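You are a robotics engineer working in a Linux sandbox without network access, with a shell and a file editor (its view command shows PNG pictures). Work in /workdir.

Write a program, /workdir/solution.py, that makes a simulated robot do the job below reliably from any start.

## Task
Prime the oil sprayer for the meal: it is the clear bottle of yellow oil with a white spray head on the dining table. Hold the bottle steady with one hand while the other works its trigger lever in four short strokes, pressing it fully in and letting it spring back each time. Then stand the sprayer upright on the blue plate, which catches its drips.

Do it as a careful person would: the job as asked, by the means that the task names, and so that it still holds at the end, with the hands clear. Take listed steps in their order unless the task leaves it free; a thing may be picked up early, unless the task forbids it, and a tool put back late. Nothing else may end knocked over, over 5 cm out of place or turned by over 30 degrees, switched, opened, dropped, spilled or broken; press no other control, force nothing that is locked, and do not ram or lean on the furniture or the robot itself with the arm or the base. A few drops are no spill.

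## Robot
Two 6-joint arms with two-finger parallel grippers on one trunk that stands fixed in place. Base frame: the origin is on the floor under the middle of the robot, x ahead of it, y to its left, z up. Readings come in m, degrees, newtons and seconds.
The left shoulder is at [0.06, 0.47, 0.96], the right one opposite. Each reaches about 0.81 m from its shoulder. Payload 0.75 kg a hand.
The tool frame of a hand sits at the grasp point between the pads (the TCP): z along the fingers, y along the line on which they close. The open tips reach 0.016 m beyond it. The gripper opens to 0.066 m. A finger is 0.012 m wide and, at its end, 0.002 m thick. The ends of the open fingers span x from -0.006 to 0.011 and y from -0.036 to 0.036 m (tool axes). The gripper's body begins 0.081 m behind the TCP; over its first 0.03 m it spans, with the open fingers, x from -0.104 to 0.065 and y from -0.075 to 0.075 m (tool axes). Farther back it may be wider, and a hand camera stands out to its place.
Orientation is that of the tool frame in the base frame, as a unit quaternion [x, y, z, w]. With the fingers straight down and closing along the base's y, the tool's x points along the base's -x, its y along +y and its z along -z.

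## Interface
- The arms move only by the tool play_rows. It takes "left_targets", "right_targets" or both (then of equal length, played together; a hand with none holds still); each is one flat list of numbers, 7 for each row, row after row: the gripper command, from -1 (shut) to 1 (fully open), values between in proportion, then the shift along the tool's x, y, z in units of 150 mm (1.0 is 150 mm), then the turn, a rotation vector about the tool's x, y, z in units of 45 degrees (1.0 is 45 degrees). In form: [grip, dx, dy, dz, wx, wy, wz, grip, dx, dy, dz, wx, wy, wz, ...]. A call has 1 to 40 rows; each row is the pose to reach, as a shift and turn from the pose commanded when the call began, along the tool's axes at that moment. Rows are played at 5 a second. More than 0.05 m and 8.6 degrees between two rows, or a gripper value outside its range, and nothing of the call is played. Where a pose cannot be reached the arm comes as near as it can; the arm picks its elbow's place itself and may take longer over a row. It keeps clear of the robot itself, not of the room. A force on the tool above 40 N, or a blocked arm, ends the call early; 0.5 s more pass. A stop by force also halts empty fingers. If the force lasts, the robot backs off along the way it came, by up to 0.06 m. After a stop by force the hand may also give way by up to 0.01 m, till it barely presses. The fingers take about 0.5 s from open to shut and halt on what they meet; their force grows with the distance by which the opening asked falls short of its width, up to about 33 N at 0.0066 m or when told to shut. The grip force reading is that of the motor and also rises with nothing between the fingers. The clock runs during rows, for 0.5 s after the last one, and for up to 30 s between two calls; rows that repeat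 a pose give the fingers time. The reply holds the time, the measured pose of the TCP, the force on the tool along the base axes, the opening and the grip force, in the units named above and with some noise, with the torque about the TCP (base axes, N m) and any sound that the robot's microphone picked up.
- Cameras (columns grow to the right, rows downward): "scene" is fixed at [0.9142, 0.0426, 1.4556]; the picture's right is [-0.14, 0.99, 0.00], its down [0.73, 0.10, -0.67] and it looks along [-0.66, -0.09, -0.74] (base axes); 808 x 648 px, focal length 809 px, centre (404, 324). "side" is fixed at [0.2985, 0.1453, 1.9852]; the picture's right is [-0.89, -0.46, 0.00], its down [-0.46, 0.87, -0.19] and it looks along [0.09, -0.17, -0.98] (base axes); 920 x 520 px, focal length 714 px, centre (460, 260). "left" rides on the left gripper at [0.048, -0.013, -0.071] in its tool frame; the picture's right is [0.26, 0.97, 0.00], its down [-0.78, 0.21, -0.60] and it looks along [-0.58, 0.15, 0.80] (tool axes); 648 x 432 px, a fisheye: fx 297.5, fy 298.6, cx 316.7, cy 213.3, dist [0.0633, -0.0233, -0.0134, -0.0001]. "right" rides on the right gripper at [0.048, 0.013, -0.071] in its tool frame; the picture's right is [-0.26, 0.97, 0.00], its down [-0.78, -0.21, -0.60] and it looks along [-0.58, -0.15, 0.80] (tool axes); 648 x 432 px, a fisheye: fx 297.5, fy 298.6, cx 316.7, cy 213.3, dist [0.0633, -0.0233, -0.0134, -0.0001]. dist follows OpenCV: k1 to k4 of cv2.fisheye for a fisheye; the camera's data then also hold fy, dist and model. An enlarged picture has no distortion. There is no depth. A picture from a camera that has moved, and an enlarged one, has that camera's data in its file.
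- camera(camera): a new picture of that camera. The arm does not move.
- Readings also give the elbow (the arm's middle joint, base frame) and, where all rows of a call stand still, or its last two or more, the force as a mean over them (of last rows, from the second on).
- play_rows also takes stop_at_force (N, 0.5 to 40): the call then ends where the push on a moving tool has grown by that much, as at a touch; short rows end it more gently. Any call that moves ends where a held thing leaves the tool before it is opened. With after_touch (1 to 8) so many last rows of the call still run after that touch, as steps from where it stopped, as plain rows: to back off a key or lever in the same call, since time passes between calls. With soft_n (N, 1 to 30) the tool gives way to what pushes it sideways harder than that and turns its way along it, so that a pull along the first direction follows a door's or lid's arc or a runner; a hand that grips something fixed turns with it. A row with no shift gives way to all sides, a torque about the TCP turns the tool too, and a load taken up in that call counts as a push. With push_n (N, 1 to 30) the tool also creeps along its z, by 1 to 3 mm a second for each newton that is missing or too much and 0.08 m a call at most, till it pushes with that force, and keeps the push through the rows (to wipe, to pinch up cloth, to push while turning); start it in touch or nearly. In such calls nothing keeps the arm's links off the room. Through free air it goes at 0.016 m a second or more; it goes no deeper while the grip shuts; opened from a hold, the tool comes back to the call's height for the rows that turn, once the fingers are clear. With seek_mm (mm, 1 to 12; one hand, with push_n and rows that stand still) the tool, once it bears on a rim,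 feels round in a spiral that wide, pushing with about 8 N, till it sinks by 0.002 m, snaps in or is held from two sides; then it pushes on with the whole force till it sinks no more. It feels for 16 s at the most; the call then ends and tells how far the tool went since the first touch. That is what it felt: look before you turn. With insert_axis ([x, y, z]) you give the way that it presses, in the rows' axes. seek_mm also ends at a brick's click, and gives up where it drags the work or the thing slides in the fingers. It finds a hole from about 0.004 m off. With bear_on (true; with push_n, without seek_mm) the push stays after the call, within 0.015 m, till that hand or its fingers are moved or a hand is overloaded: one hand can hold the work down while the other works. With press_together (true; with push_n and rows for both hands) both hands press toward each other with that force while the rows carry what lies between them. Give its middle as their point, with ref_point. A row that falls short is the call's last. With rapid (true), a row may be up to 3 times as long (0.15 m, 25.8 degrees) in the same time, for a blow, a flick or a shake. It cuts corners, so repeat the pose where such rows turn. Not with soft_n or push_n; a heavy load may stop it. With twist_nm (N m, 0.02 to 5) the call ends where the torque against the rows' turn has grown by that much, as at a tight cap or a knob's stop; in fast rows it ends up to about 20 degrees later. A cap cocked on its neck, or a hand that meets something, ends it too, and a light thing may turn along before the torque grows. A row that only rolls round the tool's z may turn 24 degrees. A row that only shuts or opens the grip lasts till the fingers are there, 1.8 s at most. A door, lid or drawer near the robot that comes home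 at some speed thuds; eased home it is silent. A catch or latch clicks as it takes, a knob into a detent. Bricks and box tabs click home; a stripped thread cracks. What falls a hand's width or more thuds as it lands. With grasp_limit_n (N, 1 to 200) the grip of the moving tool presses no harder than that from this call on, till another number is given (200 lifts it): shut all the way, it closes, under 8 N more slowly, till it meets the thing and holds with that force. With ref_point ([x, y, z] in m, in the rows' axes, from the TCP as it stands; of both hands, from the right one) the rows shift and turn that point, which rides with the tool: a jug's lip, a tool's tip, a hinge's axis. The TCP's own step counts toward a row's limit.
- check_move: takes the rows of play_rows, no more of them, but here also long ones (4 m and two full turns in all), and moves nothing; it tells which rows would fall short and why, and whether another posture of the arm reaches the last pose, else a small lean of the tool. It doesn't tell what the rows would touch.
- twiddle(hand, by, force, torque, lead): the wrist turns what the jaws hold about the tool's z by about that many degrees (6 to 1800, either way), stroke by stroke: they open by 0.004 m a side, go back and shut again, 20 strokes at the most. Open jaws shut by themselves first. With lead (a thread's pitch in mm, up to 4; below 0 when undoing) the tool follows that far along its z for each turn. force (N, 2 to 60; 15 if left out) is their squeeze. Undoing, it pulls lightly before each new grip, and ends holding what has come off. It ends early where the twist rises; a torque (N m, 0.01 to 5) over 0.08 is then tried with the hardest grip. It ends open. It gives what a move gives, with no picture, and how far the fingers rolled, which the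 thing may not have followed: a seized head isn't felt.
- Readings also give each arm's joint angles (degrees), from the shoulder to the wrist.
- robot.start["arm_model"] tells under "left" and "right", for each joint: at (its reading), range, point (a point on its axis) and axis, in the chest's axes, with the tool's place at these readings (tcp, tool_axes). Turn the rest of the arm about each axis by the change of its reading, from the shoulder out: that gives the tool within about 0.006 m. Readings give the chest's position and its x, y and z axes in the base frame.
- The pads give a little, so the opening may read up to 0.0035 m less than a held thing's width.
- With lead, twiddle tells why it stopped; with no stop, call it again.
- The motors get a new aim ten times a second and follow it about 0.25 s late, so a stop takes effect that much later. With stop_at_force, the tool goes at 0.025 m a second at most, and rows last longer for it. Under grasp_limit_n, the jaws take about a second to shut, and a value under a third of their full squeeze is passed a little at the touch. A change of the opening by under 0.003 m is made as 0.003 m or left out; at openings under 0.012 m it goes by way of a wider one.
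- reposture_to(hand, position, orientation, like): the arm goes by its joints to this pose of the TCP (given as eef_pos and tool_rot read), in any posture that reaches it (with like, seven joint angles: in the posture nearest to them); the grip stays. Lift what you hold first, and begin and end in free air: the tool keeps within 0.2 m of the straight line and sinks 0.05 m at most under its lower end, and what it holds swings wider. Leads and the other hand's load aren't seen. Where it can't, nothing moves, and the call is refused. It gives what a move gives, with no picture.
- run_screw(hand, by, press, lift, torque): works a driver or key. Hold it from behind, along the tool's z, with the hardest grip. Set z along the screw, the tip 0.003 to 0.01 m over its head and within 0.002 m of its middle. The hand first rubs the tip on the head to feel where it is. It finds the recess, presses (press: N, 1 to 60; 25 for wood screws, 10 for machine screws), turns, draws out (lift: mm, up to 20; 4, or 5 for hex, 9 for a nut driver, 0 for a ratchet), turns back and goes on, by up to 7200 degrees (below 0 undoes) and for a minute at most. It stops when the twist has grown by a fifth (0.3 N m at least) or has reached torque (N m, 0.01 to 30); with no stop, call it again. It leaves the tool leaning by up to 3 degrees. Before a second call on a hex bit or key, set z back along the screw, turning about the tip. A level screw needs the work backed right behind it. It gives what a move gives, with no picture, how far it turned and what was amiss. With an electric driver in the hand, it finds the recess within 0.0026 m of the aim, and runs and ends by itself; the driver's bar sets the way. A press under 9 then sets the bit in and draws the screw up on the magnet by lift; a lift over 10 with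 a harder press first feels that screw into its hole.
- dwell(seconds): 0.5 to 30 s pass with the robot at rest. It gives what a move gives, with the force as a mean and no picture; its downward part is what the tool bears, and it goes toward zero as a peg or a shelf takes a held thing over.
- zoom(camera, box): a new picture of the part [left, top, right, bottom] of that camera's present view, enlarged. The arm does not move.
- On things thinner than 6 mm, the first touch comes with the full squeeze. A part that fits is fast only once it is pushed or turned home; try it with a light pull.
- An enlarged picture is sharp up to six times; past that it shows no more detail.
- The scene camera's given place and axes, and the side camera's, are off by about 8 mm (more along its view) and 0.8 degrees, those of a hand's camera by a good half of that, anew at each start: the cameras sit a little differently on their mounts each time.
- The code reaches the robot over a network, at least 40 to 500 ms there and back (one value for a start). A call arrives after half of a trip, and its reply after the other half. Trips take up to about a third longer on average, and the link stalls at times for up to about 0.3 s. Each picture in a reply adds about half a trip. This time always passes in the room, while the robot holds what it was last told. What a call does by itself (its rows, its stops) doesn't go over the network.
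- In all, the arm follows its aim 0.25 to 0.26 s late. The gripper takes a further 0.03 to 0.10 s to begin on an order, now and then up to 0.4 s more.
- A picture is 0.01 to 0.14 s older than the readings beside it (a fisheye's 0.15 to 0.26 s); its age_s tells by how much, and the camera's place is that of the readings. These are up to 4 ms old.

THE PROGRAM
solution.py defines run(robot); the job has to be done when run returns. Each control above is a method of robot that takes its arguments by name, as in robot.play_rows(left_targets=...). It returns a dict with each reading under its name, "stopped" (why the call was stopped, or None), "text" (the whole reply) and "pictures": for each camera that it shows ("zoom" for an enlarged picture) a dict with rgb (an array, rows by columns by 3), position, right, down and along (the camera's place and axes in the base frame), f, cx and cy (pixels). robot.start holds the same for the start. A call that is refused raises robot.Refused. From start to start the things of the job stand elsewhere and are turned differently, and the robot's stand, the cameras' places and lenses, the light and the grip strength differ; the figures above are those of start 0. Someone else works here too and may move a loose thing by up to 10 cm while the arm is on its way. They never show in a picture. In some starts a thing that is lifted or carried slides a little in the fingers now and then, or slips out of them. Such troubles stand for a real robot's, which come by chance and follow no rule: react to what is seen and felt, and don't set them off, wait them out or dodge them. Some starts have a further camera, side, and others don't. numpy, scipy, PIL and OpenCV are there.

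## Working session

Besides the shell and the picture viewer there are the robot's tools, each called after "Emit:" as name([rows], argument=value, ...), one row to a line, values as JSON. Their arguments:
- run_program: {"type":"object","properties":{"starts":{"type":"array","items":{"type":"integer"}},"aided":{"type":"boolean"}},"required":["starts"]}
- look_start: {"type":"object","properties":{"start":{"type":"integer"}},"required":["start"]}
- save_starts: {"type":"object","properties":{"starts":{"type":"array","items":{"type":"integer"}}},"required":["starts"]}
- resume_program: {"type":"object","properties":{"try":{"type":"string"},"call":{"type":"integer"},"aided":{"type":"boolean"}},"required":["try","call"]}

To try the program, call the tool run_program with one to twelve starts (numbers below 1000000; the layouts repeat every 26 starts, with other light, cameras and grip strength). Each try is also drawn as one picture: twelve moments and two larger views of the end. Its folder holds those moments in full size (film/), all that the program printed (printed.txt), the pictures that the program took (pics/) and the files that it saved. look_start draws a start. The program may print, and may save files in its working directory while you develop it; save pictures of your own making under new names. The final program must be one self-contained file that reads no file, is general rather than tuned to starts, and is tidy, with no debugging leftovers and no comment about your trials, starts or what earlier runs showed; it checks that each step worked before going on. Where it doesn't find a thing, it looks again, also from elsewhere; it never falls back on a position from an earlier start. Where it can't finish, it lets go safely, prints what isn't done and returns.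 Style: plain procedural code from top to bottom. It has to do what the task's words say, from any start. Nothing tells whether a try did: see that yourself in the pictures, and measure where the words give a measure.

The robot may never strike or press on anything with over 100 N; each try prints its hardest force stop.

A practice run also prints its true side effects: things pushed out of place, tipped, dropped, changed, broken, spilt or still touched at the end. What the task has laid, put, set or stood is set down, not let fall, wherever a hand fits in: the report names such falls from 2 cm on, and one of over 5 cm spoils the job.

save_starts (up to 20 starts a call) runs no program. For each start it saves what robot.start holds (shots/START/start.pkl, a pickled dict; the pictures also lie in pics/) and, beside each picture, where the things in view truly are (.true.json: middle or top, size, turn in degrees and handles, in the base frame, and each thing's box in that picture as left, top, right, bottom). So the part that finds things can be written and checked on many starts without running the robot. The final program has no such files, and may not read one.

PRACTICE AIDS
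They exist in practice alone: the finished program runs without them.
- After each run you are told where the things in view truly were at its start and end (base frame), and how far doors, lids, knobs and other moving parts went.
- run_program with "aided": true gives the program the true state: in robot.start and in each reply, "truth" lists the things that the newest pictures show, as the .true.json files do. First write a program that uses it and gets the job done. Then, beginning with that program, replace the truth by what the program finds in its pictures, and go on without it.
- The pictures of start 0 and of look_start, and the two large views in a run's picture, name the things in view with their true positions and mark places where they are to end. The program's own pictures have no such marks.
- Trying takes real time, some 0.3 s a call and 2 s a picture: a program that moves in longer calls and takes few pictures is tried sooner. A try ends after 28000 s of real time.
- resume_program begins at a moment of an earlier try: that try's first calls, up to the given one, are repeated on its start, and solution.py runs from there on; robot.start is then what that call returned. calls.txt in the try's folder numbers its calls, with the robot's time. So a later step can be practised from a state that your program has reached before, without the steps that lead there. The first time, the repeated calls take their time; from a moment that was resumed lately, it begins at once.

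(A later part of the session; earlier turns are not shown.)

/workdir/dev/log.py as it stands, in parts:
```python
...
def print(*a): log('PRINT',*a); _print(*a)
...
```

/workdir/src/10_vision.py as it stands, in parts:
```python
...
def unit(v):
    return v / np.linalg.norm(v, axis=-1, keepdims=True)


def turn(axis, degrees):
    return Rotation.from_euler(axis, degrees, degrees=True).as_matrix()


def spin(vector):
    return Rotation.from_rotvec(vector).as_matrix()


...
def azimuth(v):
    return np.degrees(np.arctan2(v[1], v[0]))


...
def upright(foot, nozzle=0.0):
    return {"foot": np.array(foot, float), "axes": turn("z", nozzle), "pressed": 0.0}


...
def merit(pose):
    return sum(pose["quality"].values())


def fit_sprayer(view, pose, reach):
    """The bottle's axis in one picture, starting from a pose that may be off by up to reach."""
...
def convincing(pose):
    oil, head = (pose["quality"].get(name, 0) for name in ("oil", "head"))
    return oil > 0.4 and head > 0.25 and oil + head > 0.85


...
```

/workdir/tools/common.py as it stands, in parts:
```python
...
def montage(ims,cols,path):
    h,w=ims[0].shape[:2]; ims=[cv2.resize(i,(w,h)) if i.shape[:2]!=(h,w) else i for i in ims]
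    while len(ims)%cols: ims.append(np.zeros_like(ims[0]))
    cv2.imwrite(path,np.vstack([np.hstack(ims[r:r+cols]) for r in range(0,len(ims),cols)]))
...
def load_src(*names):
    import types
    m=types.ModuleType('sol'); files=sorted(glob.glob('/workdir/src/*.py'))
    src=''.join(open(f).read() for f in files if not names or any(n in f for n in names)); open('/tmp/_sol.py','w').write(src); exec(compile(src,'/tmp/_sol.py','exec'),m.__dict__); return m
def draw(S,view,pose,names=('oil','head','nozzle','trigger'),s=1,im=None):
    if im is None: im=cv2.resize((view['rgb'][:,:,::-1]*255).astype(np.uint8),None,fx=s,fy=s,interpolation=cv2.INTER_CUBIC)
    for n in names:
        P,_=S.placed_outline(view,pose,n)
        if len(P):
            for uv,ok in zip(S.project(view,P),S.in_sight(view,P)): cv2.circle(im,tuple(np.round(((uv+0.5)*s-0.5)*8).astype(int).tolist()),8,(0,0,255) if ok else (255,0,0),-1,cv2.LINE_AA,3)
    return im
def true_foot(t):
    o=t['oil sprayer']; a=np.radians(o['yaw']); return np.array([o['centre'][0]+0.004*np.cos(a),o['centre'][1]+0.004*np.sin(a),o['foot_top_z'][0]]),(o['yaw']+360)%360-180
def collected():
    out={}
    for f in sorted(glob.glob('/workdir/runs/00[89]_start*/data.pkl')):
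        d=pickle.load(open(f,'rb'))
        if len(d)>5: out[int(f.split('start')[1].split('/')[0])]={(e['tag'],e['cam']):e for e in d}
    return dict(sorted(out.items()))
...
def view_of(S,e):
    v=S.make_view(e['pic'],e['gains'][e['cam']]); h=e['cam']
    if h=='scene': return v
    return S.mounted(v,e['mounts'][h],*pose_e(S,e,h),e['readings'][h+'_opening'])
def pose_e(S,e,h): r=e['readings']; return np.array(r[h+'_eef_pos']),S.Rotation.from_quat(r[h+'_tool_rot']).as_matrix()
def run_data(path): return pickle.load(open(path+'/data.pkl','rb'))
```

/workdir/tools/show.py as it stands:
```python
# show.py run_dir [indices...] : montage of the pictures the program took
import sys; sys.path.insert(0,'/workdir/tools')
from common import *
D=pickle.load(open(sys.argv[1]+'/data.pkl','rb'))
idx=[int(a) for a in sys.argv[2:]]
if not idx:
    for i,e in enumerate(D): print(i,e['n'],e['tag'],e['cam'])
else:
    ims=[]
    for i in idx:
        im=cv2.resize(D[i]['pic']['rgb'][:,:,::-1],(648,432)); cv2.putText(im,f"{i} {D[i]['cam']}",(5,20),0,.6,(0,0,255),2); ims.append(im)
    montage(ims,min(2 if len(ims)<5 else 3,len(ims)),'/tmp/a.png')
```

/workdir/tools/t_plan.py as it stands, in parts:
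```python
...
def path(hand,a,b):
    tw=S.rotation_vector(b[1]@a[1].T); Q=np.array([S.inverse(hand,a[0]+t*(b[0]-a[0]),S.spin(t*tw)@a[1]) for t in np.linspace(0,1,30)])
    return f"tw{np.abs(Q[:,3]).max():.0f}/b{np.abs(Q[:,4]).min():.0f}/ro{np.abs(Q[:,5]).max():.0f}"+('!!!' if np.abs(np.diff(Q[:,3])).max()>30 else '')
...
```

Emit:
run_program(starts=[0,10,12,13,24,25], aided=true)

```text
start 0: the program ran to its end; ended at 229 s after 150 calls; force stops 1, the hardest at 40 N; side effects: none; picture: runs/025_start0/film.png
truly, at the start (base frame, m): oil sprayer middle [0.487, -0.123, 0.87], turned -35.0 degrees; oil sprayer trigger middle [0.456, -0.101, 0.943], turned to -0.0 degrees (shut 0.0, open 20.0); side plate middle [0.51, 0.07, 0.761], turned 90.0 degrees
truly, at the end (base frame, m): oil sprayer middle [0.508, 0.073, 0.875], turned -34.0 degrees; oil sprayer trigger middle [0.477, 0.094, 0.948], turned to -0.0 degrees (shut 0.0, open 20.0); side plate middle [0.51, 0.07, 0.761], turned 90.0 degrees
truly, parts that move: oil sprayer trigger turns from 0 (shut) to 20 (open) degrees: -0 at the start, -0 to 20 on the way, -0 at the end
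Starting again: the trigger does not go fully in
The sprayer is primed and stands on the blue plate.

start 10: the program ran to its end; ended at 282 s after 147 calls; force stops 0; side effects: oil sprayer tipped; oil sprayer was dropped, not set down; oil sprayer was not pressed home; oil sprayer was let fall 16 cm into its place; picture: runs/025_start10/film.png
truly, at the start (base frame, m): oil sprayer middle [0.545, -0.191, 0.87], turned -142.0 degrees; oil sprayer trigger middle [0.575, -0.167, 0.943], turned to -0.0 degrees (shut 0.0, open 20.0); side plate middle [0.483, -0.018, 0.761], turned -91.0 degrees; mug middle [0.624, -0.367, 0.798], turned -110.0 degrees
truly, at the end (base frame, m): oil sprayer middle [0.6, -0.267, 0.778], turned 108.0 degrees; oil sprayer trigger middle [0.679, -0.276, 0.759], turned to -0.0 degrees (shut 0.0, open 20.0); side plate middle [0.483, -0.018, 0.761], turned -91.0 degrees
truly, parts that move: oil sprayer trigger turns from 0 (shut) to 20 (open) degrees: -0 at the start, -0 to -0 on the way, -0 at the end
Starting again: a move of the right hand was stopped: stopped in row 6 (right hand): the held thing left the tool; the commanded pose is now the measured one
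Starting again: the sprayer is not where it was
Starting again: the sprayer is not where it was
Starting again: the sprayer is not where it was
Starting again: the sprayer is not where it was
Starting again: the sprayer is not where it was
Starting again: the sprayer is not where it was
Starting again: the sprayer is not where it was
Starting again: the sprayer is not where it was
Starting again: the sprayer is not where it was
Starting again: the sprayer is not where it was
Starting again: the sprayer is not where it was
Starting again: the sprayer is not where it was
Not done: 4 of 4 strokes are missing, and the sprayer is not seen standing on the blue plate.

start 12: the program ran to its end; ended at 538 s after 239 calls; force stops 1, the hardest at 58 N; side effects: oil sprayer tipped; oil sprayer was dropped, not set down; oil sprayer was not pressed home; oil sprayer was let fall 10 cm into its place; picture: runs/025_start12/film.png
truly, at the start (base frame, m): oil sprayer middle [0.594, -0.167, 0.87], turned -135.0 degrees; oil sprayer trigger middle [0.62, -0.14, 0.943], turned to -0.0 degrees (shut 0.0, open 20.0); side plate middle [0.51, 0.07, 0.761], turned 90.0 degrees; mug middle [0.624, -0.367, 0.798], turned -110.0 degrees
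truly, at the end (base frame, m): oil sprayer middle [0.601, -0.169, 0.778], turned 160.0 degrees; oil sprayer trigger middle [0.607, -0.248, 0.759], turned to -0.0 degrees (shut 0.0, open 20.0); side plate middle [0.51, 0.07, 0.761], turned 90.0 degrees
truly, parts that move: oil sprayer trigger turns from 0 (shut) to 20 (open) degrees: -0 at the start, -0 to -0 on the way, -0 at the end
Starting again: a move of the right hand was stopped: stopped in row 7 (right hand): the held thing left the tool; the commanded pose is now the measured one
Starting again: a move of the right hand was stopped: stopped in row 7 (right hand): the held thing left the tool; the commanded pose is now the measured one
Starting again: the right arm was stopped on its way: stopped (right hand): the force on the tool passed its limit at 58 N (the readings are from after the stop); the commanded pose is now the measured one
Starting again: the sprayer is not where it was
Starting again: the sprayer is not where it was
Starting again: the sprayer is not where it was
Starting again: the sprayer is not where it was
Starting again: the sprayer is not where it was
Starting again: the sprayer is not where it was
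Starting again: the sprayer is not where it was
Starting again: the sprayer is not where it was
Starting again: the sprayer is not where it was
Starting again: the sprayer is not where it was
Not done: 4 of 4 strokes are missing, and the sprayer is not seen standing on the blue plate.

start 13: the program ran to its end; ended at 458 s after 204 calls; force stops 0; side effects: none; picture: runs/025_start13/film.png
truly, at the start (base frame, m): oil sprayer middle [0.514, -0.031, 0.87], turned 62.0 degrees; oil sprayer trigger middle [0.497, -0.064, 0.943], turned to -0.0 degrees (shut 0.0, open 20.0); side plate middle [0.49, 0.236, 0.761], turned -7.0 degrees; mug middle [0.624, -0.167, 0.798], turned -110.0 degrees
truly, at the end (base frame, m): oil sprayer middle [0.476, 0.241, 0.875], turned 5.0 degrees; oil sprayer trigger middle [0.438, 0.238, 0.948], turned to -0.0 degrees (shut 0.0, open 20.0); side plate middle [0.49, 0.236, 0.761], turned -7.0 degrees
truly, parts that move: oil sprayer trigger turns from 0 (shut) to 20 (open) degrees: -0 at the start, -0 to 20 on the way, -0 at the end
Starting again: the sprayer is not where it was
Starting again: the sprayer is not where it was
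Starting again: the sprayer is not where it was
Starting again: the sprayer is not where it was
Starting again: the sprayer is not where it was
Starting again: the sprayer is not where it was
Starting again: the sprayer is not where it was
The sprayer is primed and stands on the blue plate.

start 24: the program ran to its end; ended at 309 s after 183 calls; force stops 0; side effects: none; picture: runs/025_start24/film.png
truly, at the start (base frame, m): oil sprayer middle [0.519, -0.131, 0.87], turned -95.0 degrees; oil sprayer trigger middle [0.523, -0.093, 0.943], turned to -0.0 degrees (shut 0.0, open 20.0); side plate middle [0.51, 0.07, 0.761], turned 90.0 degrees
truly, at the end (base frame, m): oil sprayer middle [0.512, 0.083, 0.875], turned -31.0 degrees; oil sprayer trigger middle [0.479, 0.102, 0.948], turned to -0.0 degrees (shut 0.0, open 20.0); side plate middle [0.51, 0.07, 0.761], turned 90.0 degrees
truly, parts that move: oil sprayer trigger turns from 0 (shut) to 20 (open) degrees: -0 at the start, -0 to 20 on the way, -0 at the end
Starting again: the bottle is not between the fingers
Starting again: the sprayer is not where it was
Starting again: the bottle is not between the fingers
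Starting again: the bottle is not between the fingers
The sprayer is primed and stands on the blue plate.

start 25: the program ran to its end; ended at 312 s after 147 calls; force stops 0; side effects: none; picture: runs/025_start25/film.png
truly, at the start (base frame, m): oil sprayer middle [0.515, -0.05, 0.87], turned -32.0 degrees; oil sprayer trigger middle [0.483, -0.03, 0.943], turned to -0.0 degrees (shut 0.0, open 20.0); side plate middle [0.51, 0.12, 0.761], turned 90.0 degrees
truly, at the end (base frame, m): oil sprayer middle [0.504, 0.128, 0.875], turned -34.0 degrees; oil sprayer trigger middle [0.472, 0.149, 0.948], turned to -0.0 degrees (shut 0.0, open 20.0); side plate middle [0.51, 0.12, 0.761], turned 90.0 degrees
truly, parts that move: oil sprayer trigger turns from 0 (shut) to 20 (open) degrees: -0 at the start, -0 to 20 on the way, -0 at the end
Starting again: the sprayer is not where it was
Starting again: a move of the right hand was stopped: stopped in row 5 (right hand): the held thing left the tool; the commanded pose is now the measured one
Starting again: the sprayer is not where it was
The sprayer is primed and stands on the blue plate.
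```

```bash
cd /workdir; for r in 10 12 25; do echo == $r; grep -B6 -A14 'left the tool' runs/025_start$r/log.txt | grep -vE '^(left|right)_|^t:' | cut -c1-210 | head -${N:-36}; done
```

```text
== 10
  fit foot [ 0.544  -0.1951  0.7393] lean [ 2.5 -3.1] nz 39.9 q {'oil': 0.78, 'head': 0.45}
  set_grip r [ 0.548 -0.201  0.85 ] F[-4 -5  0] o0.0585 [true (0.541,-0.193,0.750) nz 38 tilt 0 trig -0.0]
  fit foot [ 0.5431 -0.1957  0.7392] lean [ 2.6 -3.2] nz 39.9 q {'oil': 0.74, 'head': 0.49}
  hold grip point in tool [-0.7  0.   0.6] axis [-55.4  -0.2 -14.5] nozzle 82.9 c1.24 z0.750 [true (0.541,-0.193,0.750) nz 38 tilt 0 trig -0.0]
<grasp grip point in tool [-0.7  0.   0.6] axis [-55.4  -0.2 -14.5] nozzle 82.9 shift [ 0.009 -0.007 -0.011] [true (0.541,-0.193,0.750) nz 38 tilt 0 trig -0.0]
>carry #18 [ 0.476 -0.016  0.75 ] 95.0
  STOPPED play_rows stopped in row 6 (right hand): the held thing left the tool; the commanded pose is now the measured one | t: 32.5
  drive r [ 0.548 -0.2    0.901] F[-6 -7  0] o0.0439 err [1.  1.1 5.2] [ 0.7 -0.7  0.2] t32.5 [true (0.541,-0.193,0.750) nz 40 tilt 1 trig -0.0]
PRINT Starting again: a move of the right hand was stopped: stopped in row 6 (right hand): the held thing left the tool; the commanded pose is now the measured one
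>set_down #19
  drive r [ 0.556 -0.199  0.9  ] F[-10  -7  24] o0.0439 err [ 7.2  1.5 39.6] [-2.1 -1.9  1.1] t36.1 [true (0.546,-0.191,0.749) nz 41 tilt 3 trig -0.0]
  set_grip r [ 0.554 -0.199  0.888] F[-8 -5 14] o0.066 [true (0.542,-0.194,0.750) nz 41 tilt 0 trig -0.0]
>withdraw #22 right
  drive r [ 0.485 -0.14   0.863] F[ 9 15 -4] o0.066 err [ -3.5  -2.6 -25. ] [ 0.4  1.5 -0.3] t41.9 [true (0.485,-0.135,0.750) nz 41 tilt 36 trig -0.0]
  travel r [ 0.502 -0.113  1.039] F[ 13   5 -14] o0.066 err [-0.2  2.3 -8.7] q[58.0, 43.6, 0.0, 51.2, 111.4, -91.6, -58.7] t42.9
>survey #24
  travel r [ 0.298 -0.284  1.187] F[8 7 9] o0.066 err [-2.9 -2.3  5.9] q[40.0, -19.2, 0.0, 87.1, -2.9, 92.6, 9.6] t47.3
  search_sprayer None
  search_sprayer foot [ 0.4885 -0.2847  0.7357] lean [-1.4  3.5] nz 0.1 q {'oil': 0.68, 'head': 0.55}
  search_sprayer None
  search_plate [ 0.456 -0.016  0.75 ] 0.76 true [0.483, -0.018, 0.761]
<survey foot [ 0.48  -0.285  0.75 ] nz 176 plate [ 0.456 -0.016  0.75 ] obst 24 [true (0.599,-0.263,0.735) nz -72 tilt 90 trig -0.0]
plan_grasp namespace(hand='right', grasp=np.int64(85), foot=array([ 0.456, -0.016,  0.75 ]), direction=np.float64(87.5), final=True, cost=np.float64(0.8283366802887068))
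== 12
  fit foot [ 0.5781 -0.177   0.7601] lean [-1.1  3.1] nz 44.0 q {'oil': 0.56, 'head': 0.34}
  set_grip r [ 0.574 -0.17   0.873] F[-3 -4  0] o0.0585 [true (0.591,-0.171,0.750) nz 45 tilt 0 trig -0.0]
  fit foot [ 0.5782 -0.1769  0.7601] lean [-1.3  3. ] nz 43.9 q {'oil': 0.56, 'head': 0.37}
  hold grip point in tool [ 0.4 -0.4  1.3] axis [-55.3   0.3 -15.1] nozzle 60.5 c0.93 z0.750 [true (0.591,-0.171,0.750) nz 45 tilt 0 trig -0.0]
<grasp grip point in tool [ 0.4 -0.4  1.3] axis [-55.3   0.3 -15.1] nozzle 60.5 shift [-0.014 -0.006  0.01 ] [true (0.591,-0.171,0.750) nz 45 tilt 0 trig -0.0]
>carry #21 [ 0.592 -0.171  0.75 ] 20
  STOPPED play_rows stopped in row 7 (right hand): the held thing left the tool; the commanded pose is now the measured one | t: 47.9

  drive r [ 0.576 -0.168  0.921] F[-2 -1 -2] o0.0442 err [0.6 1.5 3.2] [ 0.5 -0.5 -0.1] t47.9 [true (0.591,-0.166,0.750) nz 46 tilt 0 trig -0.0]
PRINT Starting again: a move of the right hand was stopped: stopped in row 7 (right hand): the held thing left the tool; the commanded pose is now the measured one
>set_down #22
  drive r [ 0.583 -0.165  0.921] F[-5 -6 21] o0.0442 err [ 7.5  2.8 39.9] [-1.1 -3.2  0.7] t51.7 [true (0.597,-0.165,0.749) nz 46 tilt 3 trig -0.0]
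  REACH right hand out of reach, approached as far as the arm can: row 1 (row 1: the arm can't take that pose from this posture; short by 0.0 m and 4.0 degrees)
  set_grip r [ 0.583 -0.166  0.922] F[-2 -4  1] o0.0661 [true (0.591,-0.170,0.750) nz 46 tilt 2 trig -0.0]
>withdraw #25 right
  drive r [ 0.49  -0.147  0.879] F[-3 -4 -2] o0.0661 err [ -5.7  -5.1 -42.5] [-0.3  0.5  0. ] t58.6 [true (0.590,-0.166,0.750) nz 46 tilt 0 trig -0.0]
  travel r [ 0.501 -0.136  1.12 ] F[-2 -1 -9] o0.0661 err [ 0.1 -0.6 -0.7] q[57.0, 21.8, 0.0, 86.1, 85.1, -70.5, -49.8] t60.1
>survey #27
  travel r [ 0.299 -0.282  1.187] F[ 9  9 11] o0.0661 err [-2.5 -1.2  5.7] q[40.0, -18.8, 0.0, 86.8, -2.8, 92.8, 9.8] t64.4
  travel l [0.297 0.284 1.188] F[ 9 -6 12] o0.0661 err [-4.   2.7  6.4] q[40.2, -18.8, 0.0, 86.5, -3.1, 93.7, 9.9] t66.0
  search_sprayer foot [ 0.5969 -0.1814  0.763 ] lean [ 0.3 -1.6] nz 0.0 q {'oil': 0.85, 'head': 0.82}
  search_sprayer foot [ 0.6185 -0.1516  0.7817] lean [-5.  -1.1] nz -0.1 q {'oil': 0.84, 'head': 0.74}
  search_sprayer None
  search_plate [0.514 0.058 0.75 ] 0.53 true [0.51, 0.07, 0.761]
--
  fit foot [ 0.5679 -0.1734  0.7584] lean [0.7 2.7] nz 47.8 q {'oil': 0.52, 'head': 0.39}
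  set_grip r [ 0.57  -0.169  0.874] F[-1 -2  1] o0.0585 [true (0.589,-0.167,0.750) nz 46 tilt 0 trig -0.0]
  fit foot [ 0.5692 -0.1748  0.7587] lean [0.8 2.4] nz 47.8 q {'oil': 0.52, 'head': 0.4}
  hold grip point in tool [ 2.8 -0.3  1.9] axis [-55.6   0.5 -13.7] nozzle 81.2 c0.92 z0.750 [true (0.589,-0.167,0.750) nz 46 tilt 0 trig -0.0]
<grasp grip point in tool [ 2.8 -0.3  1.9] axis [-55.6   0.5 -13.7] nozzle 81.2 shift [-0.023 -0.007  0.008] [true (0.589,-0.167,0.750) nz 46 tilt 0 trig -0.0]
>carry #48 [ 0.567 -0.098  0.75 ] 90.0
  STOPPED play_rows stopped in row 7 (right hand): the held thing left the tool; the commanded pose is now the measured one | t: 113.1
  drive r [ 0.571 -0.167  0.922] F[-4 -5  0] o0.0448 err [1.4 1.4 3.2] [ 0.5 -0.3  0.2] t113.1 [true (0.591,-0.166,0.750) nz 45 tilt 1 trig -0.0]
PRINT Starting again: a move of the right hand was stopped: stopped in row 7 (right hand): the held thing left the tool; the commanded pose is now the measured one
>set_down #49
  drive r [ 0.577 -0.167  0.921] F[-4 -2 21] o0.0448 err [ 5.7  0.3 39.3] [-2.1 -2.1  0.3] t117.0 [true (0.595,-0.166,0.749) nz 46 tilt 3 trig -0.0]
== 25
  fit foot [ 0.5303 -0.0608  0.7484] lean [ 0.5 -0.1] nz 144.0 q {'oil': 0.44, 'head': 0.72}
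  set_grip r [ 0.533 -0.061  0.86 ] F[1 1 1] o0.0567 [true (0.519,-0.053,0.750) nz 148 tilt 0 trig -0.0]
  fit foot [ 0.532  -0.0616  0.7487] lean [ 0.4 -0.4] nz 144.0 q {'oil': 0.54, 'head': 0.62}
  hold grip point in tool [-0.7 -0.1 -1.3] axis [-55.4  -0.3 -14.5] nozzle 92.7 c1.16 z0.750 [true (0.519,-0.053,0.750) nz 148 tilt 0 trig -0.0]
<grasp grip point in tool [-0.7 -0.1 -1.3] axis [-55.4  -0.3 -14.5] nozzle 92.7 shift [ 0.012 -0.013 -0.002] [true (0.519,-0.053,0.750) nz 148 tilt 0 trig -0.0]
>carry #35 [ 0.518 -0.036  0.75 ] 82.5
  STOPPED play_rows stopped in row 5 (right hand): the held thing left the tool; the commanded pose is now the measured one | t: 82.9
  drive r [ 0.534 -0.059  0.913] F[-2 -1  0] o0.0428 err [0.7 1.6 9. ] [ 0.9 -1.1  0.1] t82.9 [true (0.519,-0.053,0.750) nz 148 tilt 0 trig -0.0]
PRINT Starting again: a move of the right hand was stopped: stopped in row 5 (right hand): the held thing left the tool; the commanded pose is now the measured one
>set_down #36
  drive r [ 0.541 -0.053  0.914] F[-2 -1 16] o0.0426 err [ 6.4  6.  41.1] [ 4.1 -2.4 -0. ] t86.9 [true (0.522,-0.049,0.750) nz 148 tilt 2 trig -0.0]
  set_grip r [ 0.537 -0.057  0.888] F[2 1 4] o0.0655 [true (0.519,-0.053,0.750) nz 146 tilt 1 trig -0.0]
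>withdraw #39 right
  drive r [ 0.483 -0.132  0.877] F[-2 -2  0] o0.0655 err [ -2.4  -1.9 -10.2] [-1.2  1.2 -0.2] t93.8 [true (0.518,-0.052,0.750) nz 146 tilt 0 trig -0.0]
  travel r [ 0.483 -0.132  1.152] F[ 0  0 -7] o0.0655 err [ 0.  -0.5  3.6] q[29.9, 7.7, 0.0, 111.7, -32.4, -50.2, 15.7] t95.4
>survey #41
  travel r [ 0.299 -0.284  1.189] F[ 2  0 -7] o0.0655 err [-2.  -2.5  7.7] q[40.0, -19.0, 0.0, 86.6, -3.1, 92.8, 10.0] t99.4
  search_sprayer foot [ 0.5215 -0.0369  0.7401] lean [0.2 0.2] nz 0.0 q {'oil': 0.93, 'head': 0.66}
  search_sprayer foot [ 0.5051 -0.0404  0.7353] lean [ 2.6 -0.2] nz 0.1 q {'oil': 0.91, 'head': 0.57}
  search_sprayer None
  search_plate [0.508 0.122 0.75 ] 0.35 true [0.51, 0.12, 0.761]
  search_plate [0.51  0.122 0.75 ] 0.72 true [0.51, 0.12, 0.761]
<survey foot [ 0.518 -0.048  0.75 ] nz 140 plate [0.51  0.122 0.75 ] obst 27 [true (0.518,-0.052,0.750) nz 146 tilt 0 trig -0.0]
```

```bash
cd /workdir; grep -A12 '>set_down #49' runs/025_start12/log.txt | grep -vE '^(left|right)_|^t:' | cut -c1-210; for r in 13 24 25; do echo == $r; grep -B3 'PRINT Starting again: the \(sprayer is not\|bottle is not\)' runs/025_start$r/log.txt | grep -v '^--' | cut -c1-170 | head -20; done
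```

```text
>set_down #49
  drive r [ 0.577 -0.167  0.921] F[-4 -2 21] o0.0448 err [ 5.7  0.3 39.3] [-2.1 -2.1  0.3] t117.0 [true (0.595,-0.166,0.749) nz 46 tilt 3 trig -0.0]
  REACH right hand out of reach, approached as far as the arm can: row 1 (row 1: the arm can't take that pose from this posture; short by 0.0 m and 3.0 degrees)
  set_grip r [ 0.577 -0.168  0.922] F[-5 -6  0] o0.0655 [true (0.589,-0.166,0.750) nz 42 tilt 0 trig -0.0]
>withdraw #52 right
  drive r [ 0.499 -0.116  0.884] F[-4 -7  1] o0.0658 err [ -5.1  -0.6 -38.3] [-0.1  0.   0.4] t124.3 [true (0.526,-0.116,0.747) nz 44 tilt 38 trig -0.0]
  STOPPED reposture_to stopped (right hand): the force on the tool passed its limit at 58 N (the readings are from after the stop); the commanded pose is now the measured one | t: 125.8
== 13
  travel l [ 0.434 -0.001  1.127] F[ 2 -1  5] o0.066 err [ 0.  -0.6  0.3] q[61.2, 14.7, 0.0, 91.2, 77.7, -31.0, -55.2] t27.8
  travel l [0.419 0.025 0.883] F[ 2 -2  5] o0.066 err [-0.2 -1.6  1.4] q[61.3, 30.5, 0.0, 102.5, 77.4, -31.3, -55.1] t29.2
  fit foot [ 0.5374 -0.0458  0.7351] lean [3.5 4.1] nz -116.0 q {'oil': 0.49, 'head': 0.21}
PRINT Starting again: the sprayer is not where it was
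  travel l [ 0.433 -0.002  1.127] F[2 0 4] o0.066 err [-0.9 -1.2  0.1] q[61.4, 14.7, 0.0, 91.2, 77.5, -31.4, -54.9] t54.0
  travel l [0.42  0.025 0.883] F[ 0 -4  5] o0.066 err [ 0.7 -1.   1.4] q[61.3, 30.6, 0.0, 102.5, 77.4, -31.6, -55.0] t55.4
  fit foot [ 0.5558 -0.0517  0.7317] lean [4.5 3.7] nz -116.0 q {'oil': 0.47, 'head': 0.23}
PRINT Starting again: the sprayer is not where it was
  travel l [ 0.434 -0.001  1.127] F[ 3 -1  5] o0.066 err [-0.1 -0.6  0.2] q[61.3, 14.8, 0.0, 91.2, 77.3, -31.5, -54.9] t78.7
  travel l [0.419 0.025 0.883] F[ 2 -2  5] o0.066 err [-0.1 -1.5  1.2] q[61.4, 30.6, 0.0, 102.4, 77.9, -31.6, -55.3] t80.2
  fit foot [ 0.5413 -0.0449  0.7347] lean [-0.4  3.3] nz -116.0 q {'oil': 0.39, 'head': 0.25}
PRINT Starting again: the sprayer is not where it was
  travel l [ 0.434 -0.001  1.127] F[3 0 4] o0.066 err [-0.  -0.5 -0. ] q[61.3, 14.8, 0.0, 91.3, 77.4, -31.5, -54.8] t104.5
  travel l [0.419 0.024 0.884] F[ 2 -2  4] o0.066 err [-0.3 -1.9  1.5] q[61.5, 30.6, 0.0, 102.4, 77.6, -31.6, -55.1] t105.9
  fit foot [ 0.5397 -0.0461  0.7351] lean [3.5 4.2] nz -115.9 q {'oil': 0.49, 'head': 0.24}
PRINT Starting again: the sprayer is not where it was
  travel l [ 0.429 -0.014  1.118] F[ 2 -1  5] o0.066 err [ 0.6 -0.5  0. ] q[64.0, 18.0, 0.0, 86.6, 86.5, -36.6, -60.2] t143.3
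  travel l [0.414 0.014 0.883] F[ 2 -4  5] o0.066 err [ 0.1 -1.2  1.2] q[64.2, 33.1, 0.0, 97.7, 87.6, -37.1, -60.5] t144.8
  fit foot [ 0.5115 -0.0355  0.7415] lean [0.  0.9] nz -112.0 q {'oil': 0.35, 'head': 0.4}
PRINT Starting again: the sprayer is not where it was
== 24
  hold grip point in tool [-2.8 -0.1 -1.5] axis [-55.3  -0.7 -14.9] nozzle 91.4 c1.43 z0.796 [true (0.517,-0.114,0.793) nz 113 tilt 1 trig -0.0]
  drive r [ 0.526 -0.109  0.897] F[ 0 -2 -5] o0.057 err [ 2.4 -1.3  4. ] [ 0.1 -0.3 -0.1] t38.8 [true (0.510,-0.097,0.793) nz 141 tilt 1 trig -0.0]
  fit foot [ 0.5261 -0.1145  0.7881] lean [-0.2  2.3] nz 141.1 q {'oil': 0.35, 'head': 0.55}
PRINT Starting again: the bottle is not between the fingers
  fit foot [ 0.5318 -0.1134  0.7445] lean [-0.2  1.5] nz 140.1 q {'oil': 0.57, 'head': 0.57}
  drive r [ 0.53  -0.111  0.855] F[ 1  2 -2] o0.066 err [-1.3 -0.2 -1.2] [0.1 0.2 0.1] t78.9 [true (0.513,-0.097,0.750) nz 141 tilt 0 trig -0.0]
  fit foot [ 0.5294 -0.1122  0.7448] lean [0.2 1.1] nz 140.0 q {'oil': 0.38, 'head': 0.53}
PRINT Starting again: the sprayer is not where it was
>carry #60 [ 0.514 -0.092  0.75 ] 77.5
  drive r [ 0.53  -0.11   0.897] F[ 2  0 -7] o0.0568 err [-0.2  0.3 -2.5] [0.  0.1 0.2] t116.9 [true (0.513,-0.098,0.792) nz 141 tilt 0 trig -0.0]
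  fit foot [ 0.5291 -0.1122  0.7868] lean [0.3 0.8] nz 139.7 q {'oil': 0.39, 'head': 0.49}
PRINT Starting again: the bottle is not between the fingers
  drive r [ 0.53  -0.11   0.892] F[-4 -1 -8] o0.0572 err [-1.2 -0.7 -6.8] [-0.2  0.5  0.2] t164.6 [true (0.514,-0.097,0.788) nz 140 tilt 1 trig -0.0]
  drive r [ 0.532 -0.11   0.898] F[-1  0 -6] o0.0572 err [ 0.9 -1.1 -0.5] [-0.1 -0.  -0.3] t166.3 [true (0.517,-0.097,0.794) nz 140 tilt 0 trig -0.0]
  fit foot [ 0.5327 -0.1133  0.7886] lean [-0.1  1.3] nz 138.3 q {'oil': 0.35, 'head': 0.55}
PRINT Starting again: the bottle is not between the fingers
== 25
  fit foot [ 0.5331 -0.0608  0.7478] lean [ 0.1 -0.6] nz 144.0 q {'oil': 0.55, 'head': 0.74}
  drive r [ 0.532 -0.062  0.856] F[-1  0 -2] o0.0659 err [-0.9 -0.1 -3.4] [-0.2  0.4 -0. ] t30.0 [true (0.518,-0.052,0.750) nz 148 tilt 0 trig -0.0]
  fit foot [ 0.5335 -0.0593  0.7491] lean [-0.2 -0.4] nz 144.0 q {'oil': 0.4, 'head': 0.71}
PRINT Starting again: the sprayer is not where it was
  fit foot [ 0.5323 -0.0625  0.7483] lean [ 0.3 -0.1] nz 140.0 q {'oil': 0.57, 'head': 0.54}
  drive r [ 0.533 -0.062  0.859] F[2 2 0] o0.0655 err [-0.   0.7 -1.2] [-0.1  0.1  0.1] t126.0 [true (0.518,-0.052,0.750) nz 146 tilt 0 trig -0.0]
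  fit foot [ 0.5434 -0.0562  0.7508] lean [-2.3 -1.3] nz 139.9 q {'oil': 0.38, 'head': 0.67}
PRINT Starting again: the sprayer is not where it was
```

```bash
cd /workdir; cat > tools/hv.py <<'E'
# hv.py run:idx ... : hand pictures with the fit from the program's state (true pose if not held)
import sys; sys.path.insert(0,'/workdir/tools')
from common import *
S=load_src(); ims=[]; np.set_printoptions(suppress=True)
for a in sys.argv[1:]:
    r,i=a.split(':'); e=run_data('/workdir/runs/'+r)[int(i)]; v=view_of(S,e); f,nz=true_foot(e['truth'])
    p0=e.get('guess') or S.upright(f,nz)
    if e['holder']==e['cam']:
        tcp,tool=pose_e(S,e,e['cam']); p0={'foot':tcp+tool@e['held']['foot'],'axes':tool@e['held']['axes'],'pressed':0.0}
    p=S.fit_sprayer(v,p0,0.03); print(a,e['tag'],np.round(p['foot']-f,3),np.round(np.degrees(p['axes'][:2,2]),1),{k:round(x,2) for k,x in p['quality'].items()})
    im=draw(S,v,p,('oil','head')); cv2.putText(im,a,(5,425),0,.5,(0,255,0),1); ims.append(im)
montage(ims,min(3,len(ims)),'/tmp/a.png')
E
python tools/show.py runs/025_start13 | awk '{printf "%s:%s:%s ", $1,$3,$4}' | cut -c1-700; echo; python tools/show.py runs/025_start24 | awk '{printf "%s:%s:%s ", $1,$3,$4}' | cut -c1-500;  echo; python tools/show.py runs/025_start25 | awk '{printf "%s:%s:%s ", $1,$3,$4}' | cut -c1-600
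```

```text
0:survey:scene 1:survey:right 2:survey:left 3:survey:scene 4:survey:right 5:survey:left 6:grasp:left 7:survey:scene 8:survey:right 9:survey:left 10:grasp:left 11:survey:scene 12:survey:right 13:survey:left 14:grasp:left 15:survey:scene 16:survey:right 17:survey:left 18:grasp:left 19:survey:scene 20:survey:right 21:survey:left 22:survey:scene 23:survey:right 24:survey:left 25:grasp:left 26:survey:scene 27:survey:right 28:survey:left 29:survey:scene 30:survey:right 31:survey:left 32:grasp:left 33:survey:scene 34:survey:right 35:survey:left 36:survey:scene 37:survey:right 38:survey:left 39:grasp:left 40:survey:scene 41:survey:right 42:survey:left 43:survey:scene 44:survey:right 45:survey:left 4

0:survey:scene 1:survey:right 2:survey:left 3:grasp:right 4:grasp:right 5:grasp:right 6:grasp:right 7:grasp:right 8:carry:right 9:carry:right 10:carry:right 11:survey:scene 12:survey:right 13:survey:left 14:grasp:right 15:grasp:right 16:grasp:right 17:grasp:right 18:survey:scene 19:survey:right 20:survey:left 21:grasp:right 22:grasp:right 23:grasp:right 24:grasp:right 25:grasp:right 26:carry:right 27:survey:scene 28:survey:right 29:survey:left 30:grasp:right 31:grasp:right 32:grasp:right 33:gras

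0:survey:scene 1:survey:right 2:survey:left 3:grasp:right 4:grasp:right 5:grasp:right 6:grasp:right 7:survey:scene 8:survey:right 9:survey:left 10:grasp:right 11:grasp:right 12:grasp:right 13:grasp:right 14:grasp:right 15:grasp:right 16:survey:scene 17:survey:right 18:survey:left 19:grasp:right 20:grasp:right 21:grasp:right 22:grasp:right 23:survey:scene 24:survey:right 25:survey:left 26:grasp:right 27:grasp:right 28:grasp:right 29:grasp:right 30:grasp:right 31:grasp:right 32:carry:right 33:carry:right 34:carry:right 35:survey:scene 36:survey:left 37:survey:scene 38:survey:left 39:prime/approa
```

```bash
cd /workdir; python tools/hv.py 025_start13:6 025_start13:25 025_start24:10 025_start24:17 025_start25:6 025_start25:22
```

```text
025_start13:6 grasp [-0.005 -0.011 -0.009] [0.5 5.6] {'oil': 0.63, 'head': 0.41}
025_start13:25 grasp [-0.003 -0.012 -0.007] [0.7 5.4] {'oil': 0.51, 'head': 0.48}
025_start24:10 carry [ 0.016 -0.018 -0.005] [-0.2  2.3] {'oil': 0.35, 'head': 0.55}
025_start24:17 grasp [ 0.021 -0.014 -0.004] [-0.6  0.8] {'oil': 0.36, 'head': 0.62}
025_start25:6 grasp [ 0.014 -0.007 -0.001] [-0.  -0.4] {'oil': 0.43, 'head': 0.63}
025_start25:22 grasp [ 0.012 -0.009 -0.002] [ 0.6 -0.2] {'oil': 0.5, 'head': 0.59}
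```

View /tmp/a.png

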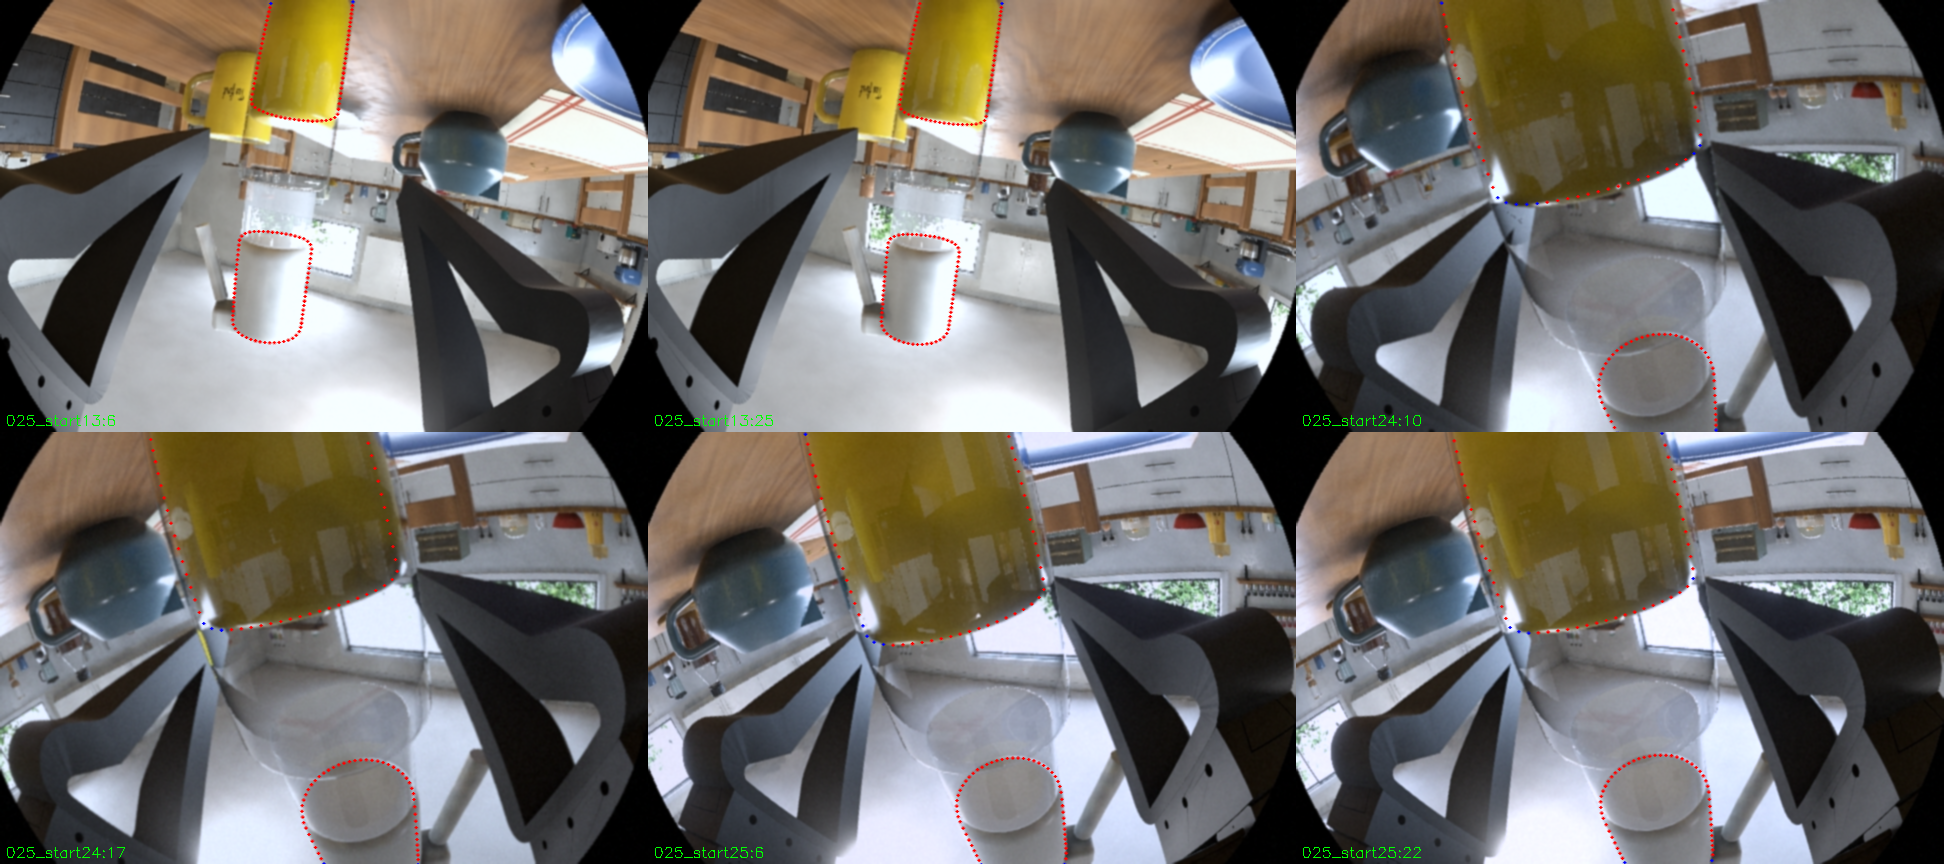

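```bash
cd /workdir
cat > tools/mk_set.py <<'E'
import sys,time,glob,random; sys.path.insert(0,'/workdir/tools')
from common import *
from multiprocessing import Pool
S=load_src(); items=[]; random.seed(1)
for r in sorted(glob.glob('/workdir/runs/0*')):
    if int(os.path.basename(r)[:3])<15 or not os.path.exists(r+'/data.pkl'): continue
    D=run_data(r); prev=None; first=[]; rest=[]
    for i,e in enumerate(D):
        if 'truth' not in e or 'oil sprayer' not in e['truth'] or e['truth']['oil sprayer'].get('tilt',0)>20: continue
        if e['cam']!='scene' and 'survey' not in e['tag']:
            if 'approach' in e['tag'] and prev==e['tag']: pass
            elif prev!=e['tag'] and (e['tag']=='grasp' or 'approach' in e['tag']): first.append((r,i,'first'))
            else: rest.append((r,i,'near'))
        prev=e['tag']
    items+=first[:4]+random.sample(rest,min(3,len(rest)))
def ref(it):
    r,i,kind=it; e=run_data(r)[i]; v=view_of(S,e); f,nz=true_foot(e['truth']); rng=np.random.default_rng(i)
    if e['holder']==e['cam']:
        tcp,tool=pose_e(S,e,e['cam']); p0={'foot':tcp+tool@e['held']['foot'],'axes':tool@e['held']['axes'],'pressed':0.0}
    else: p0=S.upright(f,nz)
    fits=[S.fit_sprayer(v,p0,0.03),S.fit_sprayer(v,p0,0.05)]
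    fits.append(S.fit_sprayer(v,max(fits,key=S.merit),0.012))
    return dict(name=os.path.basename(r)+':'+str(i),kind=kind,e=e,ref=max(fits,key=S.merit))
print(len(items))
with Pool(2) as p: out=p.map(ref,items)
pickle.dump(out,open('/workdir/exp/testset.pkl','wb'))
for o in out:
    if S.merit(o['ref'])<0.95: print(o['name'],o['kind'],{k:round(x,2) for k,x in o['ref']['quality'].items()})
E
export OMP_NUM_THREADS=1 OPENBLAS_NUM_THREADS=1; time python tools/mk_set.py
```

```text
Traceback (most recent call last):
  File "/workdir/tools/mk_set.py", line 9, in <module>
    if 'truth' not in e or 'oil sprayer' not in e['truth'] or e['truth']['oil sprayer'].get('tilt',0)>20: continue
       ^^^^^^^^^^^^^^^^
ValueError: The truth value of an array with more than one element is ambiguous. Use a.any() or a.all()

real	0m0.559s
user	0m0.328s
sys	0m0.119s
```

```bash
cd /workdir; sed -i "s/if 'truth' not in e or/if not isinstance(e,dict) or 'mounts' not in e or 'truth' not in e or/" tools/mk_set.py; export OMP_NUM_THREADS=1 OPENBLAS_NUM_THREADS=1; time python tools/mk_set.py
```

```text
120
017_start8:7 near {'oil': 0.43, 'head': 0.49}
021_start12:12 first {'oil': 0.83}
021_start12:11 near {'oil': 0.6, 'head': 0.27}
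025_start12:21 near {'oil': 0.52, 'head': 0.4}
025_start12:20 near {'oil': 0.62, 'head': 0.12}
real	2m47.480s
user	5m9.398s
sys	0m18.680s
```

```bash
cd /workdir; cat > tools/t_fit.py <<'E'
import sys,time; sys.path.insert(0,'/workdir/tools')
from common import *
from multiprocessing import Pool
S=load_src(); T=[t for t in pickle.load(open('/workdir/exp/testset.pkl','rb')) if t['name'] not in('021_start12:12','025_start12:20','025_start12:21')]
def one(k):
    t=T[k%len(T)]; e=t['e']; v=view_of(S,e); ref=t['ref']; rng=np.random.default_rng(k); u=lambda *a:rng.uniform(-1,1,len(a))*a
    mid=ref['foot']+0.11*ref['axes'][:,2]
    if t['kind']=='first':
        kind='first'; ax=S.spin(np.radians(u(2,2,0)))@S.turn('z',S.azimuth(ref['axes'][:,0])); mid=mid+u(.035,.035,.02); reach=.06
    elif e['holder']==e['cam']:
        kind='slid'; _,tool=pose_e(S,e,e['cam']); a=u(10,8); ax=S.spin(np.radians(a[0])*tool[:,1]+np.radians(a[1])*tool[:,2])@ref['axes']; mid=mid+ref['axes'][:,2]*rng.uniform(0,.025)+u(.003,.003,0); reach=.03
    else:
        kind='near'; ax=S.spin(np.radians(u(2,2,0)))@ref['axes']; mid=mid+u(.005,.005,.005); reach=.011
    t0=time.process_time(); p=S.fit_sprayer(v,{'foot':mid-0.11*ax[:,2],'axes':ax,'pressed':0.0},reach); dt=time.process_time()-t0
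    d=np.array([p['foot']+h*p['axes'][:,2]-ref['foot']-h*ref['axes'][:,2] for h in(.09,.2)]); f=S.unit(ref['foot']+.11*ref['axes'][:,2]-v['eye'])
    dep=np.abs(d@f).max(); lat=np.linalg.norm(d-np.outer(d@f,f),axis=1).max(); sc=np.linalg.norm(ref['foot']+.11*ref['axes'][:,2]-v['eye'])
    ok=(lat<0.03*sc+.001 and dep<0.07*sc+.002) or S.merit(p)>S.merit(ref)+.03
    return t['name'],kind,ok,S.convincing(p),round(lat*1e3,1),round(dep*1e3,1),{k:round(x,2) for k,x in p['quality'].items()},round(S.merit(ref),2),dt
with Pool(2) as p: R=p.map(one,range(len(T)*int(sys.argv[1] if len(sys.argv)>1 else 1)))
for kind in('first','near','slid'):
    r=[x for x in R if x[1]==kind]; print(kind,len(r),'good',sum(x[2] and x[3] for x in r),'right but rejected',sum(x[2] and not x[3] for x in r),'wrong rejected',sum(not x[2] and not x[3] for x in r),'WRONG accepted',sum(not x[2] and x[3] for x in r),'cpu',round(np.mean([x[-1] for x in r]),2))
for x in R:
    if not(x[2] and x[3]): print(*x[:-1])
E
export OMP_NUM_THREADS=1 OPENBLAS_NUM_THREADS=1; time python tools/t_fit.py 2
```

```text
first 100 good 87 right but rejected 0 wrong rejected 9 WRONG accepted 4 cpu 0.9
near 54 good 53 right but rejected 1 wrong rejected 0 WRONG accepted 0 cpu 0.91
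slid 80 good 43 right but rejected 4 wrong rejected 24 WRONG accepted 9 cpu 0.92
015_start2:7 slid True False 2.5 5.8 {'oil': 0.2, 'head': 0.57} 1.08
015_start3:7 slid False False 4.4 7.0 {'oil': 0.59, 'head': 0.22} 1.08
015_start4:7 slid False False 5.9 11.7 {'oil': 0.53, 'head': 0.21} 1.09
017_start0:3 first False True 7.7 1.5 {'oil': 0.63, 'head': 0.44} 1.33
017_start3:13 slid False False 5.6 21.6 {'oil': 0.35, 'head': 0.48} 1.42
017_start8:19 slid False False 4.1 14.1 {'oil': 0.33, 'head': 0.48} 1.35
017_start8:16 slid False False 3.7 13.1 {'oil': 0.36, 'head': 0.51} 1.26
021_start0:3 first False True 11.6 5.5 {'oil': 0.7, 'head': 0.44} 1.18
021_start0:12 slid False True 5.3 9.0 {'oil': 0.71, 'head': 0.33} 1.55
021_start10:8 first False True 7.5 28.1 {'oil': 0.48, 'head': 0.48} 1.43
021_start4:22 slid False False 14.1 28.3 {'oil': 0.36, 'head': 0.3} 1.47
021_start4:12 slid False True 6.0 16.9 {'oil': 0.41, 'head': 0.61} 1.46
021_start8:21 slid False True 5.3 8.3 {'oil': 0.44, 'head': 0.46} 1.41
024_start25:13 slid False False 18.5 38.0 {'oil': 0.39, 'head': 0.31} 1.44
024_start25:15 slid False False 10.3 19.8 {'oil': 0.47, 'head': 0.22} 1.45
024_start25:17 slid False True 6.4 22.9 {'oil': 0.43, 'head': 0.51} 1.44
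025_start0:10 slid False False 6.6 19.4 {'oil': 0.39, 'head': 0.29} 1.48
025_start0:20 slid False False 19.0 36.4 {'oil': 0.52, 'head': 0.17} 1.44
025_start0:58 slid False False 3.0 9.5 {'oil': 0.3, 'head': 0.59} 1.36
025_start10:8 slid False False 10.7 4.1 {'oil': 0.47, 'head': 0.2} 1.23
025_start13:6 first False False 6.1 49.0 {'oil': 0.44, 'head': 0.2} 1.04
025_start13:10 first False False 5.2 45.4 {'oil': 0.5, 'head': 0.23} 1.07
025_start13:14 first False False 7.1 59.3 {'oil': 0.49, 'head': 0.26} 1.11
025_start13:18 first False False 7.3 62.1 {'oil': 0.47, 'head': 0.25} 1.08
025_start13:72 slid False False 8.9 16.8 {'oil': 0.57, 'head': 0.14} 1.21
025_start13:69 slid False False 5.8 16.3 {'oil': 0.34, 'head': 0.5} 1.18
025_start13:82 slid False True 2.9 11.4 {'oil': 0.49, 'head': 0.39} 1.22
025_start24:24 near True False 2.1 6.8 {'oil': 0.32, 'head': 0.61} 0.99
025_start24:35 slid False False 4.7 2.3 {'oil': 0.24, 'head': 0.57} 0.99
015_start2:7 slid True False 3.2 3.0 {'oil': 0.16, 'head': 0.5} 1.08
015_start3:7 slid True False 2.3 2.7 {'oil': 0.35, 'head': 0.51} 1.08
017_start13:3 first False False 7.7 39.6 {'oil': 0.47, 'head': 0.27} 1.03
017_start3:13 slid False False 5.6 21.5 {'oil': 0.38, 'head': 0.49} 1.42
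017_start8:16 slid False False 11.0 14.4 {'oil': 0.47, 'head': 0.22} 1.26
021_start0:3 first False True 11.8 5.0 {'oil': 0.72, 'head': 0.43} 1.18
021_start0:12 slid False False 6.0 11.1 {'oil': 0.67, 'head': 0.22} 1.55
021_start10:20 slid False False 14.2 15.8 {'oil': 0.43, 'head': 0.22} 1.05
021_start12:11 slid True False 1.0 2.4 {'oil': 0.58, 'head': 0.26} 0.87
021_start25:7 slid False False 4.2 13.6 {'oil': 0.4, 'head': 0.64} 1.17
021_start4:12 slid False True 8.5 22.1 {'oil': 0.42, 'head': 0.54} 1.46
021_start8:21 slid False False 7.7 11.5 {'oil': 0.61, 'head': 0.21} 1.41
024_start25:17 slid False True 6.0 10.1 {'oil': 0.57, 'head': 0.33} 1.44
025_start0:20 slid False True 5.8 6.9 {'oil': 0.52, 'head': 0.43} 1.44
025_start0:58 slid False False 4.7 8.8 {'oil': 0.06, 'head': 0.76} 1.36
025_start13:6 first False False 5.6 39.4 {'oil': 0.45, 'head': 0.21} 1.04
025_start13:10 first False False 6.5 40.2 {'oil': 0.45, 'head': 0.24} 1.07
025_start13:14 first False False 9.8 29.2 {'oil': 0.46, 'head': 0.37} 1.11
025_start13:18 first False False 6.0 48.8 {'oil': 0.51, 'head': 0.23} 1.08
025_start13:69 slid False True 4.8 7.3 {'oil': 0.82, 'head': 0.33} 1.18
025_start24:35 slid False False 5.0 3.1 {'oil': 0.2, 'head': 0.57} 0.99
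025_start25:34 slid False False 8.9 2.2 {'oil': 0.43, 'head': 0.39} 1.47
real	1m50.280s
user	3m20.377s
sys	0m15.050s
```

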